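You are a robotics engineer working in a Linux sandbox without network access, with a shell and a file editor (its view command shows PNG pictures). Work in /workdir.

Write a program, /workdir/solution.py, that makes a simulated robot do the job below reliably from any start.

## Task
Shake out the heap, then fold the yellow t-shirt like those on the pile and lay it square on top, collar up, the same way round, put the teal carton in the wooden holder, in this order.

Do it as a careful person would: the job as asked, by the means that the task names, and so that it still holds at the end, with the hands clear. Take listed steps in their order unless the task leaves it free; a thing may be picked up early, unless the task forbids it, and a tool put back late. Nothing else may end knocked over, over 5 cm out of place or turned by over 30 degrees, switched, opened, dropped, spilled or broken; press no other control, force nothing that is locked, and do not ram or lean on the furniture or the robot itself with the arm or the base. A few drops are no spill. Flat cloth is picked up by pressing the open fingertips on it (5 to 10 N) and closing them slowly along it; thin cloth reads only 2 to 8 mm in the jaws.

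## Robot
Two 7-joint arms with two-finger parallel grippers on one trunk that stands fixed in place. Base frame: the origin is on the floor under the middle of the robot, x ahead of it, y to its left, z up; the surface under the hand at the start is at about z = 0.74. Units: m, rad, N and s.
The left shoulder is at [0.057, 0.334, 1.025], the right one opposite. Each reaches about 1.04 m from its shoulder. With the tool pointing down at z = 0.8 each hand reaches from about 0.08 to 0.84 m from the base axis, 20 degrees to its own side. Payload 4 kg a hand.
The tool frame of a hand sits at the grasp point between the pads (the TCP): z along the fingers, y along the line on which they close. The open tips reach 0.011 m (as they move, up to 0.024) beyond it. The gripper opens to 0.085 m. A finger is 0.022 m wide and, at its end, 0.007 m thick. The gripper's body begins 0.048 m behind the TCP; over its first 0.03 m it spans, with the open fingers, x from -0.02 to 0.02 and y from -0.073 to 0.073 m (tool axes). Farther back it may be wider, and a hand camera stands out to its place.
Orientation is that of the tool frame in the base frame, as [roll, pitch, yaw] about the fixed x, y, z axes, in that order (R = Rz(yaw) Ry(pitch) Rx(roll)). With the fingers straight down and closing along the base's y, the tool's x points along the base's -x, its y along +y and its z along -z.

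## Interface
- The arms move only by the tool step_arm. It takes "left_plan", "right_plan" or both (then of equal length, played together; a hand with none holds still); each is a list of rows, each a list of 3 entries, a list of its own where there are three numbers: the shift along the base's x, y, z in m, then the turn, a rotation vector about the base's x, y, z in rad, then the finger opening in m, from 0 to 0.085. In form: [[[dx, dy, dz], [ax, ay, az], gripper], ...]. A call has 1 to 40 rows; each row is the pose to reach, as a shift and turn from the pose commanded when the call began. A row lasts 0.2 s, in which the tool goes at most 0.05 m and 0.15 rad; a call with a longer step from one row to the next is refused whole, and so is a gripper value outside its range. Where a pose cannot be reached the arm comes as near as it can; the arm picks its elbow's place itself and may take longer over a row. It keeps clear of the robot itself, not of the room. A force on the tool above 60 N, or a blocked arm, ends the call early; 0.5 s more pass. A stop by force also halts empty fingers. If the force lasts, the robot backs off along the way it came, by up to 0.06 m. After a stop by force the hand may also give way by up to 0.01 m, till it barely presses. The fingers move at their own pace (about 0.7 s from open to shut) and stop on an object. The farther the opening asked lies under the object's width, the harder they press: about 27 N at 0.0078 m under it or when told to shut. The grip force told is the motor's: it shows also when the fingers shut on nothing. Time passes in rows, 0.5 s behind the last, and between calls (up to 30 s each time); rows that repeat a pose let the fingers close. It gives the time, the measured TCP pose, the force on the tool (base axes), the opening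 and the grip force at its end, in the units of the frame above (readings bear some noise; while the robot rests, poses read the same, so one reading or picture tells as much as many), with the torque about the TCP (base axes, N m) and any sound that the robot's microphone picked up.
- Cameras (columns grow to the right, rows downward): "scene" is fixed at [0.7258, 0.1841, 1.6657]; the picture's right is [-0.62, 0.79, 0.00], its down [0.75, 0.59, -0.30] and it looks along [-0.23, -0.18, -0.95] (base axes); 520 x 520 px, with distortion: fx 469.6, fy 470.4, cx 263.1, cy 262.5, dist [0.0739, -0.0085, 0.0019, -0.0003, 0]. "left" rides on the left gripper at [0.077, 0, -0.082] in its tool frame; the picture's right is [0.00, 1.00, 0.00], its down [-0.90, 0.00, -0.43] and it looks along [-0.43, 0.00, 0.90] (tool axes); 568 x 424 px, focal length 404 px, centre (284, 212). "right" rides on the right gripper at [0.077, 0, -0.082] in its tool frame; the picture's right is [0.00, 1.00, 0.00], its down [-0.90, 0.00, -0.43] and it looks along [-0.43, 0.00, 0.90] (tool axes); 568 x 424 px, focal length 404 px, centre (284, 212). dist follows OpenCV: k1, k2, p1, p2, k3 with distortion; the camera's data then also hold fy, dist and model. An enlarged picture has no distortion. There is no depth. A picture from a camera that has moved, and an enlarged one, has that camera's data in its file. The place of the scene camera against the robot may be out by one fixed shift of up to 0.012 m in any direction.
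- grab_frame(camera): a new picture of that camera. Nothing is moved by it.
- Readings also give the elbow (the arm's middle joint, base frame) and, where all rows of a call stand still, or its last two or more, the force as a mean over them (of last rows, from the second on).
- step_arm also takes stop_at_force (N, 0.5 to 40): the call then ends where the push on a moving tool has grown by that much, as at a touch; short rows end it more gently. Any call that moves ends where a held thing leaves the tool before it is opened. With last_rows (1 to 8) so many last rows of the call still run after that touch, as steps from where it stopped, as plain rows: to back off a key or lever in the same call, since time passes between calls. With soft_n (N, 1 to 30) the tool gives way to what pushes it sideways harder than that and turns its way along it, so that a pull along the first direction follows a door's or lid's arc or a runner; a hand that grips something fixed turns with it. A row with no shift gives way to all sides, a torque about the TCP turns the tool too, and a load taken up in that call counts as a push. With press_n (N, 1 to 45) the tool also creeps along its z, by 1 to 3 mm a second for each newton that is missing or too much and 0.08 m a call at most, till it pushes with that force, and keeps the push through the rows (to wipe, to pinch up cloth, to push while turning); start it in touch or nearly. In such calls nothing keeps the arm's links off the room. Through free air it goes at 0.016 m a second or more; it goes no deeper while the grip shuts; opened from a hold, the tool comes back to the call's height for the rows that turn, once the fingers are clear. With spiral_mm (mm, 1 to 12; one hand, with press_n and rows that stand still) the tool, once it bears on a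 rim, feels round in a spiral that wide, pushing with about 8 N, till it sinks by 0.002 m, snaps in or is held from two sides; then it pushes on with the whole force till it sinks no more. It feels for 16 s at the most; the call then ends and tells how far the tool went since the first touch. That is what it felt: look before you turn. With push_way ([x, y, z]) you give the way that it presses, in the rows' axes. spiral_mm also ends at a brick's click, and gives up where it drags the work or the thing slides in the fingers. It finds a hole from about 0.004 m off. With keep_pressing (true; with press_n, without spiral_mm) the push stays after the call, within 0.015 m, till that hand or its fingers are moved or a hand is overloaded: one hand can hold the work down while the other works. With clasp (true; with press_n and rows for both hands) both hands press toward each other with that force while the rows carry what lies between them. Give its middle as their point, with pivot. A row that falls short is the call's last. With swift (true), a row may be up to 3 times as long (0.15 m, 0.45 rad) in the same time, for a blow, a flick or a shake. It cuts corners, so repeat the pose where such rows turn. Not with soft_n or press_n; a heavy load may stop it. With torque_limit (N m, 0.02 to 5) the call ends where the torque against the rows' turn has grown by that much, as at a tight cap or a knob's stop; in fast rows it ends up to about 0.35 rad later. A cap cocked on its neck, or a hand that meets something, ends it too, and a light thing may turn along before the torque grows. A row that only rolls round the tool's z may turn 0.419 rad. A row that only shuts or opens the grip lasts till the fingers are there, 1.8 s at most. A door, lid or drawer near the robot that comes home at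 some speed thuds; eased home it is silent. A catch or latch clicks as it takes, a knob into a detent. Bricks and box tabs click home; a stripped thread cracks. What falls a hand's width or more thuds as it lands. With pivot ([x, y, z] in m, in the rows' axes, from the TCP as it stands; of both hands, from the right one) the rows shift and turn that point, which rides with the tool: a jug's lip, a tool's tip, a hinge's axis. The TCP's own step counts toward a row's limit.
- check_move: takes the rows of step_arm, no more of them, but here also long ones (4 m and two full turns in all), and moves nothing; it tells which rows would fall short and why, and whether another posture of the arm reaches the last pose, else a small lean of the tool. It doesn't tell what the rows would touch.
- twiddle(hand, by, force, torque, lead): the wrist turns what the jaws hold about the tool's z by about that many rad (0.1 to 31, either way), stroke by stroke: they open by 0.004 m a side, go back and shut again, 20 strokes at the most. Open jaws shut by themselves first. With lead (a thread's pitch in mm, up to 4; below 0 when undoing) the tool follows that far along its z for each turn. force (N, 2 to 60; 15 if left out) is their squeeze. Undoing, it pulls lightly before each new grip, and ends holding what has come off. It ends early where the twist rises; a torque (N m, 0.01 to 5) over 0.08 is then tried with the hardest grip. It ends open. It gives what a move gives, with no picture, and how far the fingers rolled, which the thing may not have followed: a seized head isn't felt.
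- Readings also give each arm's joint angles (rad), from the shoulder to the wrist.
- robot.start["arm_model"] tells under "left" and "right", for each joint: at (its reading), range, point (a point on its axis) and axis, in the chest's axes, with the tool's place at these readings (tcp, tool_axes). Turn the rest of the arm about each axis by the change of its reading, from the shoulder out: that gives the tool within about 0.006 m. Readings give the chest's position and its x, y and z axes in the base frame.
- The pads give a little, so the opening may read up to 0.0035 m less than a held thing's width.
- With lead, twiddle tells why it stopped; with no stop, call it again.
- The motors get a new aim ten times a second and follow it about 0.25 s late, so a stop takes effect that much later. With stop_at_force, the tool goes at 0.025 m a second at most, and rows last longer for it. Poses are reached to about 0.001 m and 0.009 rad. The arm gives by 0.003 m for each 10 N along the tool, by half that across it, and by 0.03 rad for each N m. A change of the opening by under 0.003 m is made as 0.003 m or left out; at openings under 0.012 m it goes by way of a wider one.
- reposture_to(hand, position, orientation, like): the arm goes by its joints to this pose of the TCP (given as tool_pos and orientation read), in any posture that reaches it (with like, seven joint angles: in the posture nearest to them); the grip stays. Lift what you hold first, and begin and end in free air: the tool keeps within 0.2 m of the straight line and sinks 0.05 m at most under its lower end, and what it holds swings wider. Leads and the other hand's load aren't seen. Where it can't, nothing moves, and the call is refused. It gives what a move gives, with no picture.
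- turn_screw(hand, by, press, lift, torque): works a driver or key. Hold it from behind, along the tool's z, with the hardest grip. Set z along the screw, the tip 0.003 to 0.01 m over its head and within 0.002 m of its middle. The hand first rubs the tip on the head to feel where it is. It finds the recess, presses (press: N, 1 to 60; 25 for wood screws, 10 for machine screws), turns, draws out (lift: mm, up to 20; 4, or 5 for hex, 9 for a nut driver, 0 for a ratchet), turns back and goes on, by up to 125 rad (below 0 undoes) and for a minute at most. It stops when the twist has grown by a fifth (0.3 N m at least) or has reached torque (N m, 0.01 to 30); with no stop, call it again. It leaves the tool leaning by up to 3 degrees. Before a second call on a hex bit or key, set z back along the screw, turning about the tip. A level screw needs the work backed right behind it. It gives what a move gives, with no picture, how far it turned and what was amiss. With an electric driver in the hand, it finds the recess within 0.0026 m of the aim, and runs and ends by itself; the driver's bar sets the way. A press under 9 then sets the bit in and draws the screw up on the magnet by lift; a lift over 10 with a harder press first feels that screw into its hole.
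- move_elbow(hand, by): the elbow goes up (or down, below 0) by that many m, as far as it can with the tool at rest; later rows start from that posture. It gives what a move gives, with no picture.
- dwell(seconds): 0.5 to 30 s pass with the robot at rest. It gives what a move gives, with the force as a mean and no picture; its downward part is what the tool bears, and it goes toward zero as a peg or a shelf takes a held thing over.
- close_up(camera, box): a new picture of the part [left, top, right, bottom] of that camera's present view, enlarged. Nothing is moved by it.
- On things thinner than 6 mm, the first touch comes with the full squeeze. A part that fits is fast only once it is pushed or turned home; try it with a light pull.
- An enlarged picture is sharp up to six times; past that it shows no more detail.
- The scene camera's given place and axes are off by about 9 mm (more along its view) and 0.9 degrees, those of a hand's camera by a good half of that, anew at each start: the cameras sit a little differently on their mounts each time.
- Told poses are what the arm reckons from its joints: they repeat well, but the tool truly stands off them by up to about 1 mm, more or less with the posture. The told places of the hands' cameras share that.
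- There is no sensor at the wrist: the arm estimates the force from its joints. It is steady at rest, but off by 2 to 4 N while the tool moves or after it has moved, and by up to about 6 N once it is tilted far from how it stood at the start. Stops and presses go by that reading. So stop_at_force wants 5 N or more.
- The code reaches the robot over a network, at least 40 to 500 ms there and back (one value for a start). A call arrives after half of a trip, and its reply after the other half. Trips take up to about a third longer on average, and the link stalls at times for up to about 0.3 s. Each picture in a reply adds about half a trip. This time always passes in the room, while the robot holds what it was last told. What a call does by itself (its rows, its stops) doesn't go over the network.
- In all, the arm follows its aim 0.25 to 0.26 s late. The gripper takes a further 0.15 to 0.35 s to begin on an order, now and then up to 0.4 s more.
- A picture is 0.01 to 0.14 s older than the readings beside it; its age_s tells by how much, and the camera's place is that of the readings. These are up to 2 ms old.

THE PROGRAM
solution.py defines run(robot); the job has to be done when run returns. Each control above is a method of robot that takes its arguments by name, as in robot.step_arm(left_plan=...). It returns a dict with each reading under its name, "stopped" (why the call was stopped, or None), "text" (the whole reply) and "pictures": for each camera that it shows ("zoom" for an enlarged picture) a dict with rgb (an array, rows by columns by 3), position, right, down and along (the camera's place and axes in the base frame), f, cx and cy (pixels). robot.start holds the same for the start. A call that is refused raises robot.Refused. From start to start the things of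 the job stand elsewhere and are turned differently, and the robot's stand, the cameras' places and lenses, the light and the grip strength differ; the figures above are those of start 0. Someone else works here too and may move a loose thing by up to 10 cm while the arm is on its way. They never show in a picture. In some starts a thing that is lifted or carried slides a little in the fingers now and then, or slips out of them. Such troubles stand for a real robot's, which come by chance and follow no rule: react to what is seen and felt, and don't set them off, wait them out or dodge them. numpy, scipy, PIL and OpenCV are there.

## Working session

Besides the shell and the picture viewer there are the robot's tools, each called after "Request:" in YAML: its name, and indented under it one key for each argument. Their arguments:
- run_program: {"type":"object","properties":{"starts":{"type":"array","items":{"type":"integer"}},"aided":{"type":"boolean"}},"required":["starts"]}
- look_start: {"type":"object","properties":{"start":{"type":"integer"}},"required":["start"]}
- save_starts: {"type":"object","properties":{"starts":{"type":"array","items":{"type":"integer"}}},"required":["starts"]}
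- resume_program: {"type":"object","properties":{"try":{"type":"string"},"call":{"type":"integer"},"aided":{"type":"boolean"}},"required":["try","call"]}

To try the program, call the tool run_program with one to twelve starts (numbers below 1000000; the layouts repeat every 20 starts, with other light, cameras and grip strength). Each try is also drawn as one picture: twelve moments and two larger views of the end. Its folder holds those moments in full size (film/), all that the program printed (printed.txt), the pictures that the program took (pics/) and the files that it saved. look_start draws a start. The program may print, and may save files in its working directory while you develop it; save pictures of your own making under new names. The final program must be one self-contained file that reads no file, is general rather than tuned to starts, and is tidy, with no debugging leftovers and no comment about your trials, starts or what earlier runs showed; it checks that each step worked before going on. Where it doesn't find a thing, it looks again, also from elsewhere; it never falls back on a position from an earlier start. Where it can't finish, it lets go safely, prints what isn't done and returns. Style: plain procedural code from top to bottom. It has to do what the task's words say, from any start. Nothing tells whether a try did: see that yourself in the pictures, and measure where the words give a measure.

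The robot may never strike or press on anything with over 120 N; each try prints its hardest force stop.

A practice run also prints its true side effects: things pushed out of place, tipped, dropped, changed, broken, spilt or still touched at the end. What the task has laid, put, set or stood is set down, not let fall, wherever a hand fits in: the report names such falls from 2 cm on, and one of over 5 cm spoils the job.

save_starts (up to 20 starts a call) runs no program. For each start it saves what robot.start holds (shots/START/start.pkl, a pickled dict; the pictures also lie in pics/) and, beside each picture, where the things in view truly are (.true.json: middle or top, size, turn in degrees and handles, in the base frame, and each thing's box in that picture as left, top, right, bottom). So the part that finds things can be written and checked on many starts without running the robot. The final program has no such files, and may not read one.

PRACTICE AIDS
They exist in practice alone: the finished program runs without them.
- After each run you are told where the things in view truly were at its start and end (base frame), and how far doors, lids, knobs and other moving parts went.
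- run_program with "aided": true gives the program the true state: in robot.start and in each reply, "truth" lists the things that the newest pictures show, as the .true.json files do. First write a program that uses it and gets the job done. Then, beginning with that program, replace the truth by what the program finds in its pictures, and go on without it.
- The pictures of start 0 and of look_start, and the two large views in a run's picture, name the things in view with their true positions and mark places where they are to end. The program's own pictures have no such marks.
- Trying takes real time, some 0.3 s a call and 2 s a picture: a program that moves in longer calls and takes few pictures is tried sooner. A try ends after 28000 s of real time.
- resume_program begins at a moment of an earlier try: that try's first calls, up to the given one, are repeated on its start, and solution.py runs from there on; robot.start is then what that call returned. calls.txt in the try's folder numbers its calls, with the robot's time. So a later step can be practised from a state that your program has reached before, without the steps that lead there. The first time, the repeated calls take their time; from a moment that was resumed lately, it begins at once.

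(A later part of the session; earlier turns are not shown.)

```bash
cd /workdir; ls; ls dev; wc -l dev/[a-h]_*.py; cat dev/mk.sh; cat dev/r.sh; cat dev/dry.sh
```

```text
__pycache__
dev
pics
runs
shots
solution.py
start0
view
a_core.py
b_cloth.py
base.py
c_shape.py
col.py
d_spread.py
dbg.py
dry.sh
e1.py
e10.py
e11.py
e12.py
e13.py
e14.py
e15.py
e16.py
e17.py
e18.py
e19.py
e2.py
e20.py
e21.py
e22.py
e23.py
e3.py
e4.py
e5.py
e6.py
e7.py
e8.py
e9.py
e_fold.py
f_carton.py
fake.py
grid.py
h_run.py
kin.py
kin2.py
last.sh
lib.py
mk.sh
mont.py
old
r.sh
show.py
snap.py
  414 dev/a_core.py
  152 dev/b_cloth.py
  108 dev/c_shape.py
  201 dev/d_spread.py
  197 dev/e_fold.py
  121 dev/f_carton.py
   47 dev/h_run.py
 1240 total
#!/bin/bash
cd /workdir; cat dev/[a-h]_*.py "$@" > solution.py
#!/bin/bash
# usage: r.sh width [pattern]  : montage + short log of the last run
cd /workdir; date; d=$(ls -d runs/* | tail -1); n=$(basename $d | cut -c1-3); python3 dev/grid.py $n "${2:-^[0-9]}" ${1:-400}
grep -v -e '^  rows' -e 'e0.00[0-9] r0.0[0-3].*\] $' -e '^DUMP.*mid' $d/log.txt | sed "s/np.float64//g; s/array//g; s/\([0-9]\.[0-9][0-9][0-9][0-9]\)[0-9]*/\1/g; s/{'own_corners.*'lies_open'/open/" | cut -c1-260; tail -3 $d/calls.txt | head -1; tail -3 $d/printed.txt
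#!/bin/bash
cd /workdir; python3 dev/fake.py "$@" 2>&1 | tail -4; grep -v '^  [lr] t' /tmp/fake/log.txt | sed 's/^  rows [0-9]* gap//' | tr '\n' ' ' | sed 's/DUMP/\nDUMP/g; s/np.float64//g; s/array//g; s/\([0-9]\.[0-9][0-9][0-9]\)[0-9]*/\1/g' | cut -c1-250
```

```bash
cd /workdir; cat dev/a_core.py dev/b_cloth.py
```

```text
"""Shake out a t-shirt, fold it, lay it on its pile, then put the carton in its holder."""
import itertools

import cv2
import numpy as np
from scipy import ndimage, optimize
from scipy.spatial.transform import Rotation
import pickle, time  #DBG
_log = open('log.txt', 'w')  #DBG
def log(*a): print(*a, file=_log, flush=True)  #DBG

TABLE = 0.74
UP = np.array([0.0, 0.0, 1.0])
HANDS = ("left", "right")
SIDE = {"left": 1, "right": -1}
SHOULDER = {hand: np.array([0.06, 0.334 * SIDE[hand], 1.025]) for hand in HANDS}
UPPER_ARM, FOREARM, WRIST_TO_TCP, TIP = 0.421, 0.314, 0.309, 0.02
ELBOW_UP = [0.0, 0.3, 0.0, 1.6, 0.0, 1.1, 0.0]
CAMERA_PLACE, CAMERA_LOOKS = np.array([0.077, 0.0, -0.082]), np.array([-0.43, 0.0, 0.903])
OPEN = 0.085
CLOTH_IN_JAWS = 0.0009

# The top view: rows run toward the robot, columns to its right.
PIXEL = 0.002
VIEW_X, VIEW_Y = (0.40, 1.10), (-0.50, 0.70)

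bot = {}


class Failed(Exception):
    """The job cannot be finished."""


class Mishap(Exception):
    """A step went wrong and has to be done again."""


# ---------------------------------------------------------------- geometry

def unit(v):
    return np.asarray(v, float) / max(np.linalg.norm(v), 1e-9)


def heading(angle):
    return np.array([np.cos(angle), np.sin(angle)])


def bearing(v):
    return np.arctan2(v[1], v[0])


def wrap(angle, period=2 * np.pi):
    return (angle + period / 2) % period - period / 2


def left_of(v):
    return np.array([-v[1], v[0]])


def at(xy, height):
    return np.array([xy[0], xy[1], TABLE + height])


def turn(vector):
    return Rotation.from_rotvec(vector).as_matrix()


def angle_between(axes, others):
    return Rotation.from_matrix(axes @ others.T).magnitude()


def aim(yaw, tilt=0.0, toward=None):
    """Tool axes: fingers down, camera on the side of yaw, then the tips swung toward a bearing."""
    toward = yaw if toward is None else toward
    swing = turn(tilt * np.array([np.sin(toward), -np.cos(toward), 0.0]))
    return swing @ turn(yaw * UP) @ np.diag([1.0, -1.0, -1.0])


def outward(hand, point):
    return bearing(point[:2] - SHOULDER[hand][:2])


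def arm_joints(hand, point, axes):
    """Elbow and wrist for a tool pose with the elbow up, or None where the arm does not reach."""
    wrist = point - WRIST_TO_TCP * axes[:, 2]
    span = wrist - SHOULDER[hand]
    length = np.linalg.norm(span)
    if not 0.27 < length < 0.715:
        return None
    rise = np.arcsin(span[2] / length) + np.arccos(
        (length ** 2 + UPPER_ARM ** 2 - FOREARM ** 2) / (2 * length * UPPER_ARM))
    elbow = SHOULDER[hand] + UPPER_ARM * np.append(np.cos(rise) * unit(span[:2]), np.sin(rise))
    return (elbow, wrist) if rise < 1.45 and unit(wrist - elbow) @ axes[:, 2] > np.cos(1.9) else None


def within_reach(hand, point, axes):
    """The pose, swung about the fingertips as little as it takes for the arm to reach it."""
    tip = point + TIP * axes[:, 2]
    swing = unit(np.cross(axes[:, 2], tip - SHOULDER[hand]))
    for angle in sorted(0.02 * np.arange(-40, 80), key=abs):
        swung = turn(angle * swing) @ axes
        if arm_joints(hand, tip - TIP * swung[:, 2], swung):
            return tip - TIP * swung[:, 2], swung
    return point, axes


def arm_balls(hand, point, axes):
    """Centres and radii of balls that cover the hand, its camera and the arm."""
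    joints = arm_joints(hand, point, axes)
    if joints is None:
        return None
    elbow, wrist = joints
    on_tool = np.array([[0, 0, 0, 0.025], [0, 0.04, -0.06, 0.03], [0, -0.04, -0.06, 0.03], [0.077, 0, -0.1, 0.035],
                        [0, 0, -0.12, 0.045], [0.05, 0, -0.17, 0.05], [0, 0, -0.21, 0.05], [0, 0, -0.26, 0.055]])
    links = np.vstack([np.linspace(wrist, elbow, 6), np.linspace(elbow, SHOULDER[hand], 6)])
    return np.vstack([point + on_tool[:, :3] @ axes.T, links]), np.append(on_tool[:, 3], np.full(12, 0.06))


def arm_gap(poses):
    """Least distance between the two arms at these poses; below zero where they meet or do not reach."""
    balls = [arm_balls(hand, *poses[hand][:2]) for hand in poses]
    if any(b is None for b in balls):
        return -1.0
    if len(balls) == 1:
        return 1.0
    (a, ra), (b, rb) = balls
    return (np.linalg.norm(a[:, None] - b[None], axis=2) - ra[:, None] - rb[None]).min()


def clear_axes(points, yaws):
    """Tool axes for hands at these points, tilted as little as reach and the gap between the arms allow."""
    combos = [(0.0, {})]
    for hand, point in points.items():
        options = []
        for veer in (0.0, 0.5, 1.0):
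            toward = outward(hand, point) - SIDE[hand] * veer
            tilts = [t for t in np.arange(0, 1.5, 0.1) if arm_joints(hand, point, aim(yaws[hand], t, toward))]
            options += [(t + 0.1 * veer, aim(yaws[hand], t, toward)) for t in tilts[:7:2]]
        options = options or [(9.0, within_reach(hand, point, aim(yaws[hand]))[1])]
        combos = [(cost + more, {**chosen, hand: (point, axes)}) for cost, chosen in combos for more, axes in options]
    widest = None
    for _, chosen in sorted(combos, key=lambda combo: combo[0]):
        gap = arm_gap(chosen)
        if widest is None or gap > widest[0]:
            widest = gap, chosen
        if gap > 0.035:
            break
    return {hand: pose[1] for hand, pose in widest[1].items()}


# ---------------------------------------------------------------- moving

def place(hand):
    return np.array(bot["reading"][hand + "_tool_pos"], float)


def attitude(hand):
    return Rotation.from_euler("xyz", bot["reading"][hand + "_orientation"]).as_matrix()


def jaws(hand):
    return bot["reading"][hand + "_opening"]


def holds_cloth(hand):
    return bot["goal"][hand][2] < 0.002 and jaws(hand) > CLOTH_IN_JAWS


def subdivide(stations, longest, widest):
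    """Rows of {hand: (point, axes, opening)} from the first station through the others, in bounded steps."""
    rows = []
    for start, end in zip(stations, stations[1:]):
        legs = {hand: (end[hand][0] - start[hand][0], Rotation.from_matrix(end[hand][1] @ start[hand][1].T).as_rotvec())
                for hand in end}
        count = max(max(np.linalg.norm(way) / longest, np.linalg.norm(spin) / widest, 1) for way, spin in legs.values())
        for share in np.linspace(0, 1, int(np.ceil(count)) + 1)[1:]:
            rows.append({hand: (start[hand][0] + share * way, turn(share * spin) @ start[hand][1], end[hand][2])
                         for hand, (way, spin) in legs.items()})
    return rows


def off_pose(hand, point, axes):
    return np.linalg.norm(place(hand) - point) > 0.01 or angle_between(attitude(hand), axes) > 0.1


def move(paths, pace=0.045, rest=0, **options):
    """Take each hand through its (point, axes, opening) stations, in step; None keeps a value.

    Returns why the move did not get to its end, or None.
    """
    paths = {hand: path if isinstance(path, list) else [path] for hand, path in paths.items()}
    stations = [{hand: bot["goal"][hand] for hand in paths}]
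    for k in range(max(map(len, paths.values()))):
        stations.append({hand: [old if new is None else new for old, new in zip(stations[-1][hand], path[:k + 1][-1])]
                         for hand, path in paths.items()})
    swift = pace > 0.05
    rows = [{hand: (*within_reach(hand, *pose[:2]), pose[2]) for hand, pose in row.items()}
            for row in subdivide(stations, pace, 0.26 if swift else 0.12)]
    rows = subdivide(stations[:1] + rows, *((0.148, 0.4) if swift else (0.049, 0.148)))
    rows += rows[-1:] * (rest + swift)
    if swift:
        options["swift"] = True
    gaps = [arm_gap({**bot["goal"], **row}) for row in [{}] + rows]
    log('  rows', len(rows), 'gap %.3f' % min(gaps))  #DBG
    if any(-1 < gap < min(0, gaps[0]) - 0.01 for gap in gaps):
        raise Mishap("the arms would meet")
    for first in range(0, len(rows), 40):
        batch, plans = rows[first:first + 40], {}
        for hand in paths:
            point, axes, _ = bot["goal"][hand]
            plans[hand + "_plan"] = [[(p - point).tolist(), Rotation.from_matrix(a @ axes.T).as_rotvec().tolist(), float(o)]
                                     for p, a, o in (row[hand] for row in batch)]
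        _t = time.time()  #DBG
        bot["reading"] = bot["robot"].step_arm(**plans, **options)
        stopped = bot["reading"]["stopped"]
        if not stopped and "press_n" not in options and any(off_pose(hand, *batch[-1][hand][:2]) for hand in paths):
            log('  late', [np.round(place(hand) - batch[-1][hand][0], 3) for hand in paths])  #DBG
            bot["reading"] = bot["robot"].dwell(seconds=0.5)
        for hand, (point, axes, opening) in batch[-1].items():
            log(' ', hand[0], 't=%.1f' % bot['reading']['time'], 'w%.0f' % (time.time() - _t), np.round(place(hand), 3), 'e%.3f' % np.linalg.norm(place(hand) - point), 'r%.2f' % Rotation.from_matrix(attitude(hand) @ axes.T).magnitude(), jaws(hand), bot['reading'][hand + '_wrist_force'], np.round(bot['reading'][hand + '_joint angles'], 1).tolist(), (stopped or '')[:90])  #DBG
            if "press_n" in options:
                point = place(hand) - 0.0003 * options["press_n"] * UP
            elif stopped or off_pose(hand, point, axes):
                point, axes, stopped = place(hand), attitude(hand), stopped or "the arm fell short"
            bot["goal"][hand] = point, axes, opening
        if stopped:
            return stopped
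    return None


def shift(hands, by, opening=None, **options):
    return move({hand: (bot["goal"][hand][0] + by, None, opening) for hand in hands}, **options)


def rest_pose(hand):
    return np.array([0.52, 0.35 * SIDE[hand], 1.03]), aim(0, 0.15), OPEN


def settle_posture(hand):
    """Bring an empty hand to its rest pose with the elbow up and the last joint in mid range."""
    point, axes, _ = rest_pose(hand)
    bot["reading"] = bot["robot"].reposture_to(hand=hand, position=point.tolist(), like=ELBOW_UP,
                                               orientation=Rotation.from_matrix(axes).as_euler("xyz").tolist())
    log('posture', hand, bot['reading']['time'], bot['reading'][hand + '_joint angles'])  #DBG
    bot["goal"][hand] = place(hand), attitude(hand), bot["goal"][hand][2]


def begin(robot):
    bot.update(robot=robot, reading=robot.start, mount=np.zeros(6), dice=np.random.default_rng(0))
    bot["goal"] = {hand: (place(hand), attitude(hand), min(jaws(hand), OPEN)) for hand in HANDS}
    bot["goal"] = {h: (p, a, o if o > 0.02 else 0.0) for h, (p, a, o) in bot["goal"].items()}  #DBG


# ---------------------------------------------------------------- seeing

def picture():
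    """A picture from the left hand's camera, whose place is corrected for how it sits on its mount."""
    reply = bot["robot"].grab_frame(camera="left")
    bot['truth'] = {t['name']: t for t in sorted(reply.get('truth') or [], key=lambda t: t.get('centre', [0, 0, 0])[2])}  #DBG
    shot, mount = reply["pictures"]["left"], bot["mount"]
    axes = np.column_stack([shot["right"], shot["down"], shot["along"]])
    return {**shot, "position": shot["position"] + axes @ mount[:3], "axes": axes @ turn(mount[3:])}


def look_from(spot, height, yaw=0.0, tilt=0.45):
    """Take a picture with the camera at this height and aimed at the spot; both hands must be empty."""
    for hand in HANDS:
        joints = bot["reading"][hand + "_joint angles"]
        if abs(joints[0]) > 2.4 or min(joints[1], joints[3], joints[5] + 0.2) < 0 or abs(joints[6]) > 2.8:
            settle_posture(hand)
    axes = aim(yaw, tilt)
    along = axes @ CAMERA_LOOKS
    point = at(spot, 0) + height / along[2] * along - axes @ CAMERA_PLACE
    move({"left": (point, axes, OPEN), "right": rest_pose("right")}, pace=0.09, rest=1)
    return picture()


def matched_rays(shots):
    """(pair of pictures, pair of rays in the camera's axes) for the features that two pictures share."""
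    sift = cv2.SIFT_create(contrastThreshold=0.015)
    found = [sift.detectAndCompute(cv2.cvtColor(shot["rgb"], cv2.COLOR_RGB2GRAY), None) for shot in shots]
    for pair in itertools.combinations([k for k in range(len(shots)) if len(found[k][0]) > 1], 2):
        for best, second in cv2.BFMatcher().knnMatch(*(found[k][1] for k in pair), k=2):
            if best.distance < 0.8 * second.distance:
                pixels = [found[k][0][i].pt for k, i in zip(pair, (best.queryIdx, best.trainIdx))]
                yield pair, [unit([u - shots[k]["cx"], v - shots[k]["cy"], shots[k]["f"]])
                             for k, (u, v) in zip(pair, pixels)]


def calibrate(spot):
    """Find how the camera sits on its mount: the rays to one thing from different attitudes must meet."""
    shots = [look_from(spot, *view) for view in ((0.46, 1.3, 0.45), (0.3, 0.8, 0.2), (0.36, 0, 0.1), (0.5, 0, 0.5),
                                                 (0.4, -1.2, 0.5), (0.26, -1.5, 0.1))]
    pickle.dump(shots, open('cal.pkl', 'wb'))  #DBG
    matches = list(matched_rays(shots))
    if len(matches) < 50:
        return
    pairs, rays = map(np.array, zip(*matches))
    origins, axes = (np.array([shot[key] for shot in shots])[pairs] for key in ("position", "axes"))

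    def cast(mount):
        return origins + axes @ mount[:3], np.einsum("nkij,nkj->nki", axes @ turn(mount[3:]), rays)

    def gaps(mount):
        starts, ways = cast(mount)
        normals = np.cross(ways[:, 0], ways[:, 1])
        return np.sum(normals * (starts[:, 0] - starts[:, 1]), axis=1) / (np.linalg.norm(normals, axis=1) + 1e-6)

    mount = np.zeros(6)
    starts, ways = cast(mount)
    spots = starts + ways * ((TABLE + 0.03 - starts[..., 2]) / ways[..., 2])[..., None]
    on_table = np.linalg.norm(spots[:, 0] - spots[:, 1], axis=1) < 0.05
    for scale in (0.008, 0.004, 0.002, 0.001, 0.0005, 0.0005):
        weights = on_table / (1 + (gaps(mount) / scale) ** 2)
        mount = optimize.least_squares(lambda m: np.concatenate([weights * gaps(m), 0.2 * m[:3], 0.1 * m[3:]]), mount).x
    log('CAL', np.round(mount * 1000, 1), on_table.sum(), np.sum(abs(gaps(mount)) < 0.001))  #DBG
    if abs(mount).max() < 0.05:
        bot["mount"] = mount


def project(shot, points):
    right, down, depth = np.moveaxis((points - shot["position"]) @ shot["axes"], -1, 0)
    depth = np.maximum(depth, 1e-3)
    return shot["cx"] + shot["f"] * right / depth, shot["cy"] + shot["f"] * down / depth


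def to_table(pixels):
    """Top view pixels (column, row) as places (x, y)."""
    return np.array([VIEW_X[1], VIEW_Y[1]]) - PIXEL * np.asarray(pixels, float)[..., ::-1]


def to_view(places):
    return ((np.array([VIEW_X[1], VIEW_Y[1]]) - np.asarray(places)) / PIXEL)[..., ::-1]


def view_grid():
    rows, columns = np.mgrid[:round(np.ptp(VIEW_X) / PIXEL), :round(np.ptp(VIEW_Y) / PIXEL)]
    return to_table(np.dstack([columns, rows]))


GRID = view_grid()


def top_view(shot, height=0.003):
    """The picture as seen from straight above, true at this height, with the table made neutral grey."""
    u, v = project(shot, np.dstack([GRID, np.full(GRID.shape[:2], TABLE + height)]))
    view = cv2.remap(shot["rgb"].astype(np.float32), u.astype(np.float32), v.astype(np.float32), cv2.INTER_LINEAR)
    colours = shot["rgb"][::4, ::4].reshape(-1, 3).astype(np.float32)
    pale = colours[np.ptp(colours, axis=1) < 0.25 * colours.max(axis=1)]
    bright = pale[pale[:, 1] >= np.percentile(pale[:, 1], 60)] if len(pale) else colours
    return view / np.maximum(np.median(bright, axis=0), 1).astype(np.float32)


def hsv(view):
    return cv2.split(cv2.cvtColor(cv2.GaussianBlur(view, (0, 0), 0.7), cv2.COLOR_RGB2HSV))


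def yellow(view):
    hue, saturation, value = hsv(view)
    return (hue > 35) & (hue < 60) & (saturation > 0.48) & (value > 0.08)


def disc(radius):
    size = 2 * max(round(radius / PIXEL), 1) + 1
    return cv2.getStructuringElement(cv2.MORPH_ELLIPSE, (size, size))


def blobs(mask, least_area):
    """The filled connected parts of a mask, the largest first."""
    labels, count = ndimage.label(cv2.morphologyEx(mask.astype(np.uint8), cv2.MORPH_OPEN, disc(0.002)))
    sizes = np.bincount(labels.ravel())[1:] * PIXEL ** 2
    return [ndimage.binary_fill_holes(labels == k + 1) for k in np.argsort(-sizes) if sizes[k] >= least_area]


def area(mask):
    return mask.sum() * PIXEL ** 2


def outline(mask):
    contours, _ = cv2.findContours(mask.astype(np.uint8), cv2.RETR_EXTERNAL, cv2.CHAIN_APPROX_NONE)
    return to_table(max(contours, key=len)[:, 0])


def nearest_edge(mask, spot):
    edge = outline(mask)
    return edge[np.linalg.norm(edge - spot, axis=1).argmin()]


def farthest(mask, way):
    if not mask.any():
        raise Mishap("the shirt is not where it was")
    reach = GRID[mask] @ way
    return GRID[mask][reach > reach.max() - 0.002].mean(axis=0)


def sample(image, places):
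    pixels = to_view(places)
    return ndimage.map_coordinates(image.astype(np.float32), [pixels[..., 1], pixels[..., 0]], order=1,
                                   mode="nearest")

def dump(name, shot, view=None, marks=(), **extra):  #DBG
    bot['n'] = bot.get('n', 0) + 1  #DBG
    name = '%02d_%s' % (bot['n'], name)  #DBG
    pickle.dump(dict(shot=shot, truth=bot.get('truth'), **extra), open(name + '.pkl', 'wb'))  #DBG
    if view is None:  #DBG
        cv2.imwrite(name + '.png', shot['rgb'][:, :, ::-1]); return  #DBG
    im = np.clip(view[:, :, ::-1] * 215, 0, 255).astype(np.uint8).copy()  #DBG
    for m in marks:  #DBG
        q = np.round(to_view(np.atleast_2d(m)[:, :2])).astype(np.int32)  #DBG
        cv2.circle(im, tuple(map(int, q[0])), 3, (0, 0, 255), 1)  #DBG
        cv2.polylines(im, [q], False, (255, 0, 0), 1)  #DBG
    cv2.imwrite(name + '.png', im[30:340, 220:560] if not extra.get('pile') else im[70:340, 10:280])  #DBG
    t = bot.get('truth', {}).get('yellow t-shirt')  #DBG
    log('DUMP', name, {k: t[k] for k in ('own_corners', 'neck', 'lies_open', 'top_z')} if t else '')  #DBG


# ---------------------------------------------------------------- handling cloth

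LAY_Y = -0.07
PINCH = 0.035


def fingertips(axes, opening):
    """From the TCP to the lowest edge of the fingertips."""
    return axes @ [-0.011 * np.clip(8 * axes[2, 0], -1, 1), 0, 0.024 - 0.013 * (opening / OPEN) ** 2]


def holding(point, axes):
    """The station of a shut hand that has its cloth at this point."""
    return point - TIP * axes[:, 2], axes, None


def held(hand):
    point, axes, _ = bot["goal"][hand]
    return point + TIP * axes[:, 2]


def carry(paths, **options):
    """Move hands that hold cloth, and make sure that they still do."""
    move(paths, **options)
    if not all(holds_cloth(hand) for hand in paths):
        raise Mishap("the cloth slipped")


def pinch_poses(hand, spot, across, facing=None):
    """Reachable (cost, point, axes, yaw) to pinch a spot, the best first.

    The jaws should close along across, with the camera on the side of the bearing facing.
    """
    poses = []
    spot = spot if len(spot) == 3 else at(spot, 0)
    facing = outward(hand, spot) if facing is None else facing
    for twist in np.arange(-1.5, 1.51, 0.15):
        yaw = facing + wrap(bearing(across) + np.pi / 2 + twist - facing, np.pi)
        for tilt in np.arange(-0.4, 1.01, 0.1):
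            axes = aim(yaw, tilt)
            point = spot - fingertips(axes, PINCH)
            if abs(wrap(yaw - outward(hand, spot))) < 2.4 and arm_joints(hand, point, axes):
                poses.append((twist ** 2 + (0.6 if tilt > 0 else 1.2) * tilt ** 2, point, axes, yaw))
    return sorted(poses, key=lambda pose: pose[0])


def plan_pinch(spots):
    """(cost, {hand: (point, axes, yaw)}) for {hand: (spot, across[, facing])} with the arms clear of each other."""
    combos = [(0.0, {})]
    for hand in spots:
        poses = pinch_poses(hand, *spots[hand])
        poses = poses[:12] + poses[12::6]
        combos = [(cost + pose[0], {**chosen, hand: pose[1:]}) for cost, chosen in combos for pose in poses]
    for cost, chosen in sorted(combos, key=lambda combo: combo[0])[:1200]:
        raised = {hand: within_reach(hand, pose[0] + 0.07 * UP, pose[1]) for hand, pose in chosen.items()}
        if arm_gap(chosen) > 0.025 and arm_gap(raised) > 0.02:
            return cost, chosen
    return np.inf, None


def pinch(poses):
    """Press the open fingertips on the cloth and close them along it; tells whether each hand got hold."""
    if poses is None:
        raise Mishap("the cloth is out of reach")
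    over = {hand: [(poses[hand][0] + offset, poses[hand][1], PINCH) for offset in ([0, 0.05 * SIDE[hand], 0.14], 0.07 * UP)]
            if hand in poses else rest_pose(hand) for hand in HANDS}
    try:
        move(over, pace=0.09)
    except Mishap:
        move({hand: rest_pose(hand) for hand in HANDS}, pace=0.09)
        move(over, pace=0.09)
    move({hand: (pose[0] + 0.005 * UP, pose[1], None) for hand, pose in poses.items()}, pace=0.03)
    move({hand: [(None, None, PINCH), (None, None, 0.0)] for hand in poses}, press_n=7, push_way=[0, 0, -1])
    if all(holds_cloth(hand) for hand in poses):
        return True
    log('MISSED')  #DBG
    let_go({hand: np.zeros(2) for hand in poses})
    return False


def let_go(away):
    """Open the jaws and leave the way given for each hand, then upward."""
    move({hand: (None, None, 0.03) for hand in away})
    move({hand: [(bot["goal"][hand][0] + np.append(way, height), None, None) for height in (0.015, 0.08)]
          for hand, way in away.items()})


def shake(hands):
    """Jerk the hanging shirt up and down, to and fro."""
    jerks = [np.array([0.05, 0, -0.09]), np.array([0.05, 0, -0.09]), np.zeros(3), np.zeros(3)] * 3
    carry({hand: [(bot["goal"][hand][0] + jerk, None, None) for jerk in jerks] for hand in hands}, pace=0.14)


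def trail_out(hand):
    """Let the shirt hang from one hand, shake it, and lay it out lengthwise."""
    start, end = np.array([0.87, LAY_Y + 0.15 * SIDE[hand]]), np.array([0.51, LAY_Y - 0.13 * SIDE[hand]])
    axes = aim(0, 0.3)
    carry({hand: [holding(at(held(hand), 0.57), axes), holding(at(start - [0.1, 0], 0.58), axes)]})
    shake([hand])
    carry({hand: [holding(at(start, 0.48), axes), holding(at(end, 0.02), axes)]})
    let_go({hand: 0.04 * unit(end - start)})


def hang(poses):
    """Lift the shirt by two points, swing it round to face the robot and pull it taut; gives the hands' yaws."""
    line = (held("left") - held("right"))[:2]
    middle, width = (held("left") + held("right"))[:2] / 2, np.linalg.norm(line)
    swing = wrap(np.pi / 2 - bearing(line))
    yaws = {hand: np.copysign(np.pi / 2, poses[hand][2] + swing) for hand in HANDS}
    paths = {hand: [] for hand in HANDS}
    for share, height in ((0, 0.12), (0.25, 0.24), (0.5, 0.34), (0.75, 0.44), (1, 0.52)):
        centre = middle + share * (np.array([0.68, LAY_Y]) - middle)
        half = 0.47 * width * heading(bearing(line) + share * swing)
        points = {hand: at(centre + SIDE[hand] * half, height) for hand in HANDS}
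        axes = clear_axes(points, {hand: poses[hand][2] + share * (yaws[hand] - poses[hand][2]) for hand in HANDS})
        for hand in HANDS:
            paths[hand].append(holding(points[hand], axes[hand]))
    carry(paths)
    carry({hand: (bot["goal"][hand][0] + [0, SIDE[hand] * (0.54 - width) / 2, 0], None, None) for hand in HANDS},
          pace=0.003, stop_at_force=5)
    carry({hand: (bot["goal"][hand][0] - [0, SIDE[hand] * 0.006, 0], None, None) for hand in HANDS})
    return yaws


def lay_out(poses):
    """Hang the shirt from two pinched points, shake it and lay it out with those points toward the robot."""
    yaws = hang(poses)
    shake(HANDS)
    width = held("left")[1] - held("right")[1]
    log('WIDTH', width, yaws)  #DBG
    paths = {}
    for hand in HANDS:
        inward = aim(yaws[hand], 0.4 if yaws[hand] * SIDE[hand] < 0 else 0.15, -SIDE[hand] * np.pi / 2)
        paths[hand] = [holding(at([x, LAY_Y + SIDE[hand] * width / 2], height), turn([0, -pitch, 0]) @ inward)
                       for x, height, pitch in ((0.93, 0.46, 0.6), (0.93, 0.37, 0.6), (0.73, 0.21, 0.7),
                                                (0.545, 0.07, 0.75), (0.54, 0.025, 0.75))]
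    carry(paths, pace=0.04)
    let_go({hand: np.array([-0.03, 0.02 * SIDE[hand]]) for hand in HANDS})


def recover():
    """Free the hands after a mishap; cloth that one of them still holds up is laid on the table."""
    lifting = [hand for hand in HANDS if holds_cloth(hand) and held(hand)[2] > TABLE + 0.04][-1:]
    free = [hand for hand in HANDS if hand not in lifting]
    move({hand: (None, None, 0.04) for hand in free})
    for hand in free:
        clear = bot["goal"][hand][0] + [0, 0.03 * SIDE[hand], 0.08 if place(hand)[2] < 1.0 else 0.0]
        move({hand: [(clear, None, None), rest_pose(hand)]})
    for hand in lifting:
        trail_out(hand)
```

```bash
cd /workdir; cat dev/c_shape.py dev/d_spread.py
```

```text
# ---------------------------------------------------------------- the shirt's shape

# Half the outline of a flat t-shirt: toward the collar, to the left; the collar's tips are at zero.
LENGTH, HALF_WIDTH = 0.44, 0.155
HALF_PATTERN = np.array([[-0.013, 0], [-0.01, 0.03], [0, 0.05], [-0.05, 0.15], [-0.1, 0.235], [-0.185, 0.197],
                         [-0.18, HALF_WIDTH], [-LENGTH, HALF_WIDTH], [-LENGTH, 0]])
PATTERN = np.vstack([HALF_PATTERN, HALF_PATTERN[-2:0:-1] * [1, -1]])


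def from_frame(frame, points):
    """Points given along and across a frame (x, y, angle) as places on the table."""
    along = heading(frame[2])
    return frame[:2] + np.asarray(points) @ np.array([along, left_of(along)])


def into_frame(frame, places):
    along = heading(frame[2])
    return (np.asarray(places) - frame[:2]) @ np.array([along, left_of(along)]).T


def filled(polygon):
    return cv2.fillPoly(np.zeros(GRID.shape[:2], np.uint8), [np.round(to_view(polygon)).astype(np.int32)], 1) > 0


def along_edges(polygon, step=0.008):
    return np.vstack([np.linspace(a, b, max(round(np.linalg.norm(b - a) / step), 1), endpoint=False)
                      for a, b in zip(polygon, np.roll(polygon, -1, axis=0))])


def edge_distance(mask):
    """Distance from the mask's edge, below zero inside."""
    inside = mask.astype(np.uint8)
    return PIXEL * (cv2.distanceTransform(1 - inside, cv2.DIST_L2, 3) - cv2.distanceTransform(inside, cv2.DIST_L2, 3))


def fit_pattern(mask, angles):
    """The frame in which the flat pattern fits the mask best, and how much of the two overlaps."""
    distance, points = edge_distance(mask), along_edges(PATTERN)
    middle = GRID[mask].mean(axis=0)
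    fits = []
    for angle in angles:
        frame = np.append(middle + 0.215 * heading(angle), angle)
        for scale in (0.03, 0.006):
            frame = optimize.least_squares(lambda f: sample(distance, from_frame(f, points)), frame, loss="cauchy",
                                           f_scale=scale, x_scale=[1, 1, 5], diff_step=None, max_nfev=15).x
        pattern = filled(from_frame(frame, PATTERN))
        fits.append(((pattern & mask).sum() / (pattern | mask).sum(), frame))
    return max(fits, key=lambda fit: fit[0])[::-1]


def find_shoulders(mask):
    """The frame in which collar and shoulders of the pattern fit the mask's edge best, and the mean misfit."""
    distance = edge_distance(mask)
    top = along_edges(PATTERN, 0.005)
    top = top[(top[:, 0] > -0.062) & (abs(top[:, 1]) < 0.18)]
    weights = np.where(abs(top[:, 1]) < 0.065, 2.0, 1.0)
    chest = np.array([[along, across] for along in (-0.08, -0.11, -0.14) for across in np.linspace(-0.12, 0.12, 7)])

    def misfit(frame):
        off = np.minimum(abs(sample(distance, from_frame(frame, top))), 0.012)
        return np.average(off, weights=weights) + 0.02 * np.mean(sample(distance, from_frame(frame, chest)) > 0)

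    edge = outline(mask)
    starts = []
    for k in range(0, len(edge), 5):
        angle = bearing(edge[k - 50] - edge[(k + 50) % len(edge)]) + np.pi / 2
        starts += [np.append(edge[k] + 0.01 * heading(a), a) for a in (angle, angle + np.pi)]
    fits = [optimize.least_squares(lambda f: sample(distance, from_frame(f, top)), frame, loss="cauchy", f_scale=0.005,
                                   x_scale=[1, 1, 8], max_nfev=15).x for frame in sorted(starts, key=misfit)[:12]]
    frame = min(fits, key=misfit)
    return frame, misfit(frame)


def printed(view, mask):
    """Where the print shows on the cloth: it is much less red than the rest."""
    soft = cv2.GaussianBlur(view, (0, 0), 1)
    redness = soft[..., 0] / np.maximum(soft[..., 1], 0.02)
    inner = cv2.erode(mask.astype(np.uint8), disc(0.012)) > 0
    return inner & (redness < 0.9 * np.median(redness[mask])) & (soft[..., 1] > 0.55 * np.median(soft[mask][:, 1]))


def rectangle(length, width):
    return np.array([[1, 1], [1, -1], [-1, -1], [-1, 1]]) * [length / 2, width / 2]


def box_frame(mask, angle):
    """(frame, length, width) of the smallest box round a mask; the frame sits in the middle, turned near angle."""
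    middle, _, turned = cv2.minAreaRect(outline(mask).astype(np.float32))
    frame = np.array([*middle, angle + wrap(np.radians(turned) - angle, np.pi / 2)])
    return frame, *np.ptp(into_frame(frame, outline(mask)), axis=0)


def hull_corners(mask):
    """The corners of the shirt's hull in order, each as (place, way out, share of cloth around it)."""
    hull = cv2.convexHull(outline(mask).astype(np.float32))
    found = []
    cloth = GRID[mask]
    for point in cv2.approxPolyDP(hull, 0.014, True)[:, 0].astype(float):
        near = cloth[np.linalg.norm(cloth - point, axis=1) < 0.05]
        found.append((point, unit(point - near.mean(axis=0)), len(near) * PIXEL ** 2 / (np.pi * 0.05 ** 2)))
    return found


def covered(mask, frame, polygon):
    """The share of a polygon, given in the frame, that the mask covers."""
    return mask[filled(from_frame(frame, polygon))].mean()


# ---------------------------------------------------------------- shaking the heap out

BODY = np.array([[-0.06, 0.145], [-0.43, 0.145], [-0.43, -0.145], [-0.06, -0.145]])
SLEEVE = np.array([[-0.07, 0.16], [-0.103, 0.226], [-0.176, 0.194], [-0.17, 0.16]])
SLEEVE_TIP = np.array([-0.1, 0.235])
LEAST_PRINT = 0.0003


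def look_at_table(height=0.003):
    """Top view and mask of the loose shirt; no mask if it is not on the free part of the table."""
    shot = look_from((0.645, -0.04), 0.62, tilt=0.55)
    view = top_view(shot, height)
    found = blobs(yellow(view) & ~bot["board"], 0.004)
    bot['shot'] = shot  #DBG
    return view, found[0] if found else None


def see_shirt():
    mask = look_at_table()[1]
    if mask is None:
        raise Mishap("the shirt is not where it was")
    return mask


def edge_grip(mask, frame, point, angle, side):
    """(spot, way out) on the cloth's edge nearest to a point of the pattern's left half, or its mirror image."""
    out = heading(frame[2] + side * angle)
    return nearest_edge(mask, from_frame(frame, np.multiply(point, [1, side]))) - 0.01 * out, out


def pair_grips(left, right):
    """The plan to pinch two (spot, way out) with the cameras toward each other."""
    line = bearing(left[0] - right[0])
    if abs(wrap(line - np.pi / 2)) > 1.95:
        return np.inf, None
    line = np.pi / 2 + wrap(line - np.pi / 2)
    return plan_pinch({"left": (*left, line - np.pi), "right": (*right, line)})


def shoulder_grips(mask, frame, turn_over):
    """The plan to take the shirt by its shoulders, so that it is laid with the other or the same face up."""
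    return pair_grips(*(edge_grip(mask, frame, (-0.05, 0.15), 0.47, SIDE[hand] * (1 if turn_over else -1))
                        for hand in HANDS))


def side_grips(mask, frame):
    """The plan to take the shirt by a shoulder and the hem below it, which gives it a quarter turn."""
    plans = [pair_grips(edge_grip(mask, frame, (-0.047, 0.14), 0.47, side),
                        edge_grip(mask, frame, (-LENGTH - 0.02, HALF_WIDTH + 0.02), 2.36, side)) for side in (1, -1)]
    return min(plans, key=lambda plan: plan[0])


def corner_grips(mask, dice):
    """The plan to take a crumpled shirt by two neighbouring corners, or a heap by one."""
    corners = [(point - 0.014 * out, out, share) for point, out, share in hull_corners(mask)]
    plans = []
    if max(np.linalg.norm(a[0] - b[0]) for a in corners for b in corners) > 0.35:
        for a, b in zip(corners, corners[1:] + corners[:1]):
            span = np.linalg.norm(a[0] - b[0])
            merit = 8 * (a[2] + b[2]) + 5 * abs(span - 0.3) + 2 * (max(a[0][0], b[0][0]) < 0.6) + dice()
            if 0.2 < span < 0.44:
                plans += [(merit + 0.2 * cost, poses) for cost, poses in (pair_grips(a[:2], b[:2]), pair_grips(b[:2], a[:2]))]
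    for corner, hand in itertools.product(corners, HANDS):
        cost, poses = plan_pinch({hand: corner[:2]})
        plans.append((20 + 10 * corner[2] + 0.2 * cost + 2 * (hand == "left") + dice(), poses))
    return min(plans, key=lambda plan: plan[0])


def choose_grips(mask, frame, overlap, front_up, dice):
    """Where to take the shirt next, on the way to its lying flat, face down, with the collar toward the robot."""
    collar, misfit = (frame, 0) if overlap > 0.85 else find_shoulders(mask)
    log('CHOOSE overlap %.2f misfit %.4f front %d' % (overlap, misfit, front_up), np.round(frame, 2), np.round(collar, 2))  #DBG
    poses = None
    if misfit < 0.0047:
        poses = shoulder_grips(mask, collar, front_up)[1]
        bot['kind'] = 'sh'  #DBG
    if poses is None and overlap > 0.76:
        poses = side_grips(mask, frame)[1]
        bot['kind'] = 'side'  #DBG
    if poses is None and misfit < 0.0047:
        poses = shoulder_grips(mask, collar, not front_up)[1]
        bot['kind'] = 'wrong'  #DBG
    if poses is None: bot['kind'] = 'hull'  #DBG
    return poses or corner_grips(mask, dice)[1]


def ready_frame(mask):
    """The frame of a shirt that lies open with its collar out and toward the robot, else None."""
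    frame, _ = fit_pattern(mask, [np.pi])
    collar, misfit = find_shoulders(mask)
    along, across = into_frame(frame, collar[:2])
    beyond = edge_distance(filled(from_frame(frame, PATTERN)))[mask].max()
    log('READY angle %.2f body %.3f misfit %.4f along %.3f across %.3f turn %.2f beyond %.3f' % (wrap(frame[2] - np.pi), covered(mask, frame, BODY), misfit, along, across, wrap(collar[2] - frame[2]), beyond))  #DBG
    if (abs(wrap(frame[2] - np.pi)) < 0.25 and covered(mask, frame, BODY) > 0.96 and beyond < 0.04
            and misfit < 0.0045 and abs(along) < 0.025 and abs(across) < 0.02):
        return np.append(from_frame(frame, [along, across / 2]), frame[2])
    return None


def shake_out_or_accept(view, mask, attempt):
    """The shirt's frame if it lies ready for folding; else it is shaken out and laid down once more."""
    frame, overlap = fit_pattern(mask, np.arange(8) * np.pi / 4)
    front_up = area(printed(view, mask)) > LEAST_PRINT
    ready = ready_frame(mask) if overlap > 0.8 and not front_up else None
    if ready is not None:
        show('flat', ready)  #DBG
        return ready
    poses = choose_grips(mask, frame, overlap, front_up, lambda: bot["dice"].uniform(0, 0.3 * attempt))
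    dump('lay_' + bot['kind'], bot['shot'], view, [np.array([p[0][:2] + TIP * p[1][:2, 2], p[0][:2] + TIP * p[1][:2, 2] + (0.04 if h == 'left' else 0.015) * heading(p[2])]) for h, p in (poses or {}).items()])  #DBG
    if pinch(poses):
        lay_out(poses) if len(poses) == 2 else trail_out(*poses)
    return None


# ---------------------------------------------------------------- smoothing it out

def zone(frame, along=(-1, 1), across=(-1, 1)):
    """The part of the top view between these bounds in a frame."""
    x, y = np.moveaxis(into_frame(frame, GRID), -1, 0)
    return (x > min(along)) & (x < max(along)) & (y > min(across)) & (y < max(across))


def take(mask, grips, inset):
    """Pinch the shirt inside its outermost points for {hand: (zone, way out[, facing])}; gives the poses and inset.

    After a miss it looks again and goes farther in.
    """
    for depth in inset + np.array([0.0, 0.007, 0.014]):
        _, poses = plan_pinch({hand: (farthest(mask & part, out) - depth * out, out, *facing)
                               for hand, (part, out, *facing) in grips.items()})
        if pinch(poses):
            return poses, depth
        mask = see_shirt()
    raise Mishap("the cloth will not be pinched")


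def take_far_corners(mask, angle):
    return take(mask, {hand: (True, heading(angle + SIDE[hand] * np.pi / 4), angle - SIDE[hand] * np.pi / 4)
                       for hand in HANDS}, 0.016)


def draw(targets, ways):
    """Draw held cloth along the table to these places and leave it there."""
    carry({hand: [holding(at(spot, 0.015), bot["goal"][hand][1]) for spot in (held(hand), target)]
           for hand, target in targets.items()}, pace=0.015)
    let_go({hand: 0.02 * way for hand, way in ways.items()})


def flip_sleeves(mask, frame, hands):
    """Lift sleeves that lie tucked in and set them down moving inward, so that their ends trail out."""
    inward = {hand: heading(frame[2] + SIDE[hand] * np.pi / 2) for hand in hands}
    poses, _ = take(mask, {hand: (zone(frame, across=-SIDE[hand] * np.array([0.155, 0.165])),
                                  heading(frame[2] - SIDE[hand] * 0.5), SIDE[hand] * np.pi / 2) for hand in hands}, 0.01)
    path = ((0.015, 0.015, 0.06), (0.04, 0.02, 0.105), (0.04, 0.02, 0.105), (0.025, 0.035, 0.08), (0.005, 0.075, 0.025))
    carry({hand: [holding(at(held(hand)[:2] - back * heading(frame[2]) + across * inward[hand], height), poses[hand][1])
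                  for back, across, height in path] for hand in hands}, pace=0.025)
    let_go({hand: -0.01 * inward[hand] for hand in hands})


def pull_sleeves(mask, frame, hands):
    """Draw the sleeves out flat by their tips."""
    ways = {hand: heading(frame[2] - SIDE[hand] * 1.35) for hand in hands}
    _, inset = take(mask, {hand: (zone(frame, (-0.22, 0)), ways[hand]) for hand in hands}, 0.01)
    draw({hand: from_frame(frame, SLEEVE_TIP * [1, -SIDE[hand]]) - (inset - 0.005) * ways[hand] for hand in hands}, ways)


def pull_hem(mask, frame):
    """Draw the body out flat by the corners of the hem."""
    _, inset = take_far_corners(mask, wrap(frame[2] + np.pi))
    corner = np.array([-LENGTH, HALF_WIDTH]) + 0.6 * inset * np.array([1, -1])
    draw({hand: from_frame(frame, corner * [1, -SIDE[hand]]) for hand in HANDS},
         {hand: -heading(frame[2]) for hand in HANDS})


def smooth_shirt(mask, frame):
    """Bring out sleeves that are tucked in; gives the mask and frame of the flat shirt."""
    for _ in range(2):
        tucked = [hand for hand in HANDS if covered(mask, frame, SLEEVE * [1, -SIDE[hand]]) < 0.85]
        log('SLEEVES', [covered(mask, frame, SLEEVE * [1, -SIDE[hand]]) for hand in HANDS])  #DBG
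        if not tucked:
            break
        flip_sleeves(mask, frame, tucked)
        mask = see_shirt()
        show('flip', frame)  #DBG
        pull_sleeves(mask, frame, tucked)
        mask = see_shirt()
        show('pull', frame)  #DBG
        if covered(mask, frame, BODY) < 0.97:
            pull_hem(mask, frame)
            mask = see_shirt()
            show('hem', frame)  #DBG
        frame = ready_frame(mask)
        if frame is None:
            raise Mishap("the shirt got out of shape")
    return mask, frame


def show(name, frame=None, marks=None):  #DBG
    dump(name, bot['shot'], top_view(bot['shot']), marks or ([] if frame is None else [from_frame(frame, PATTERN)[[0, 2, 4, 5, 6, 7, 9, 10, 11, 12, 14]][k] for k in range(11)]))  #DBG
```

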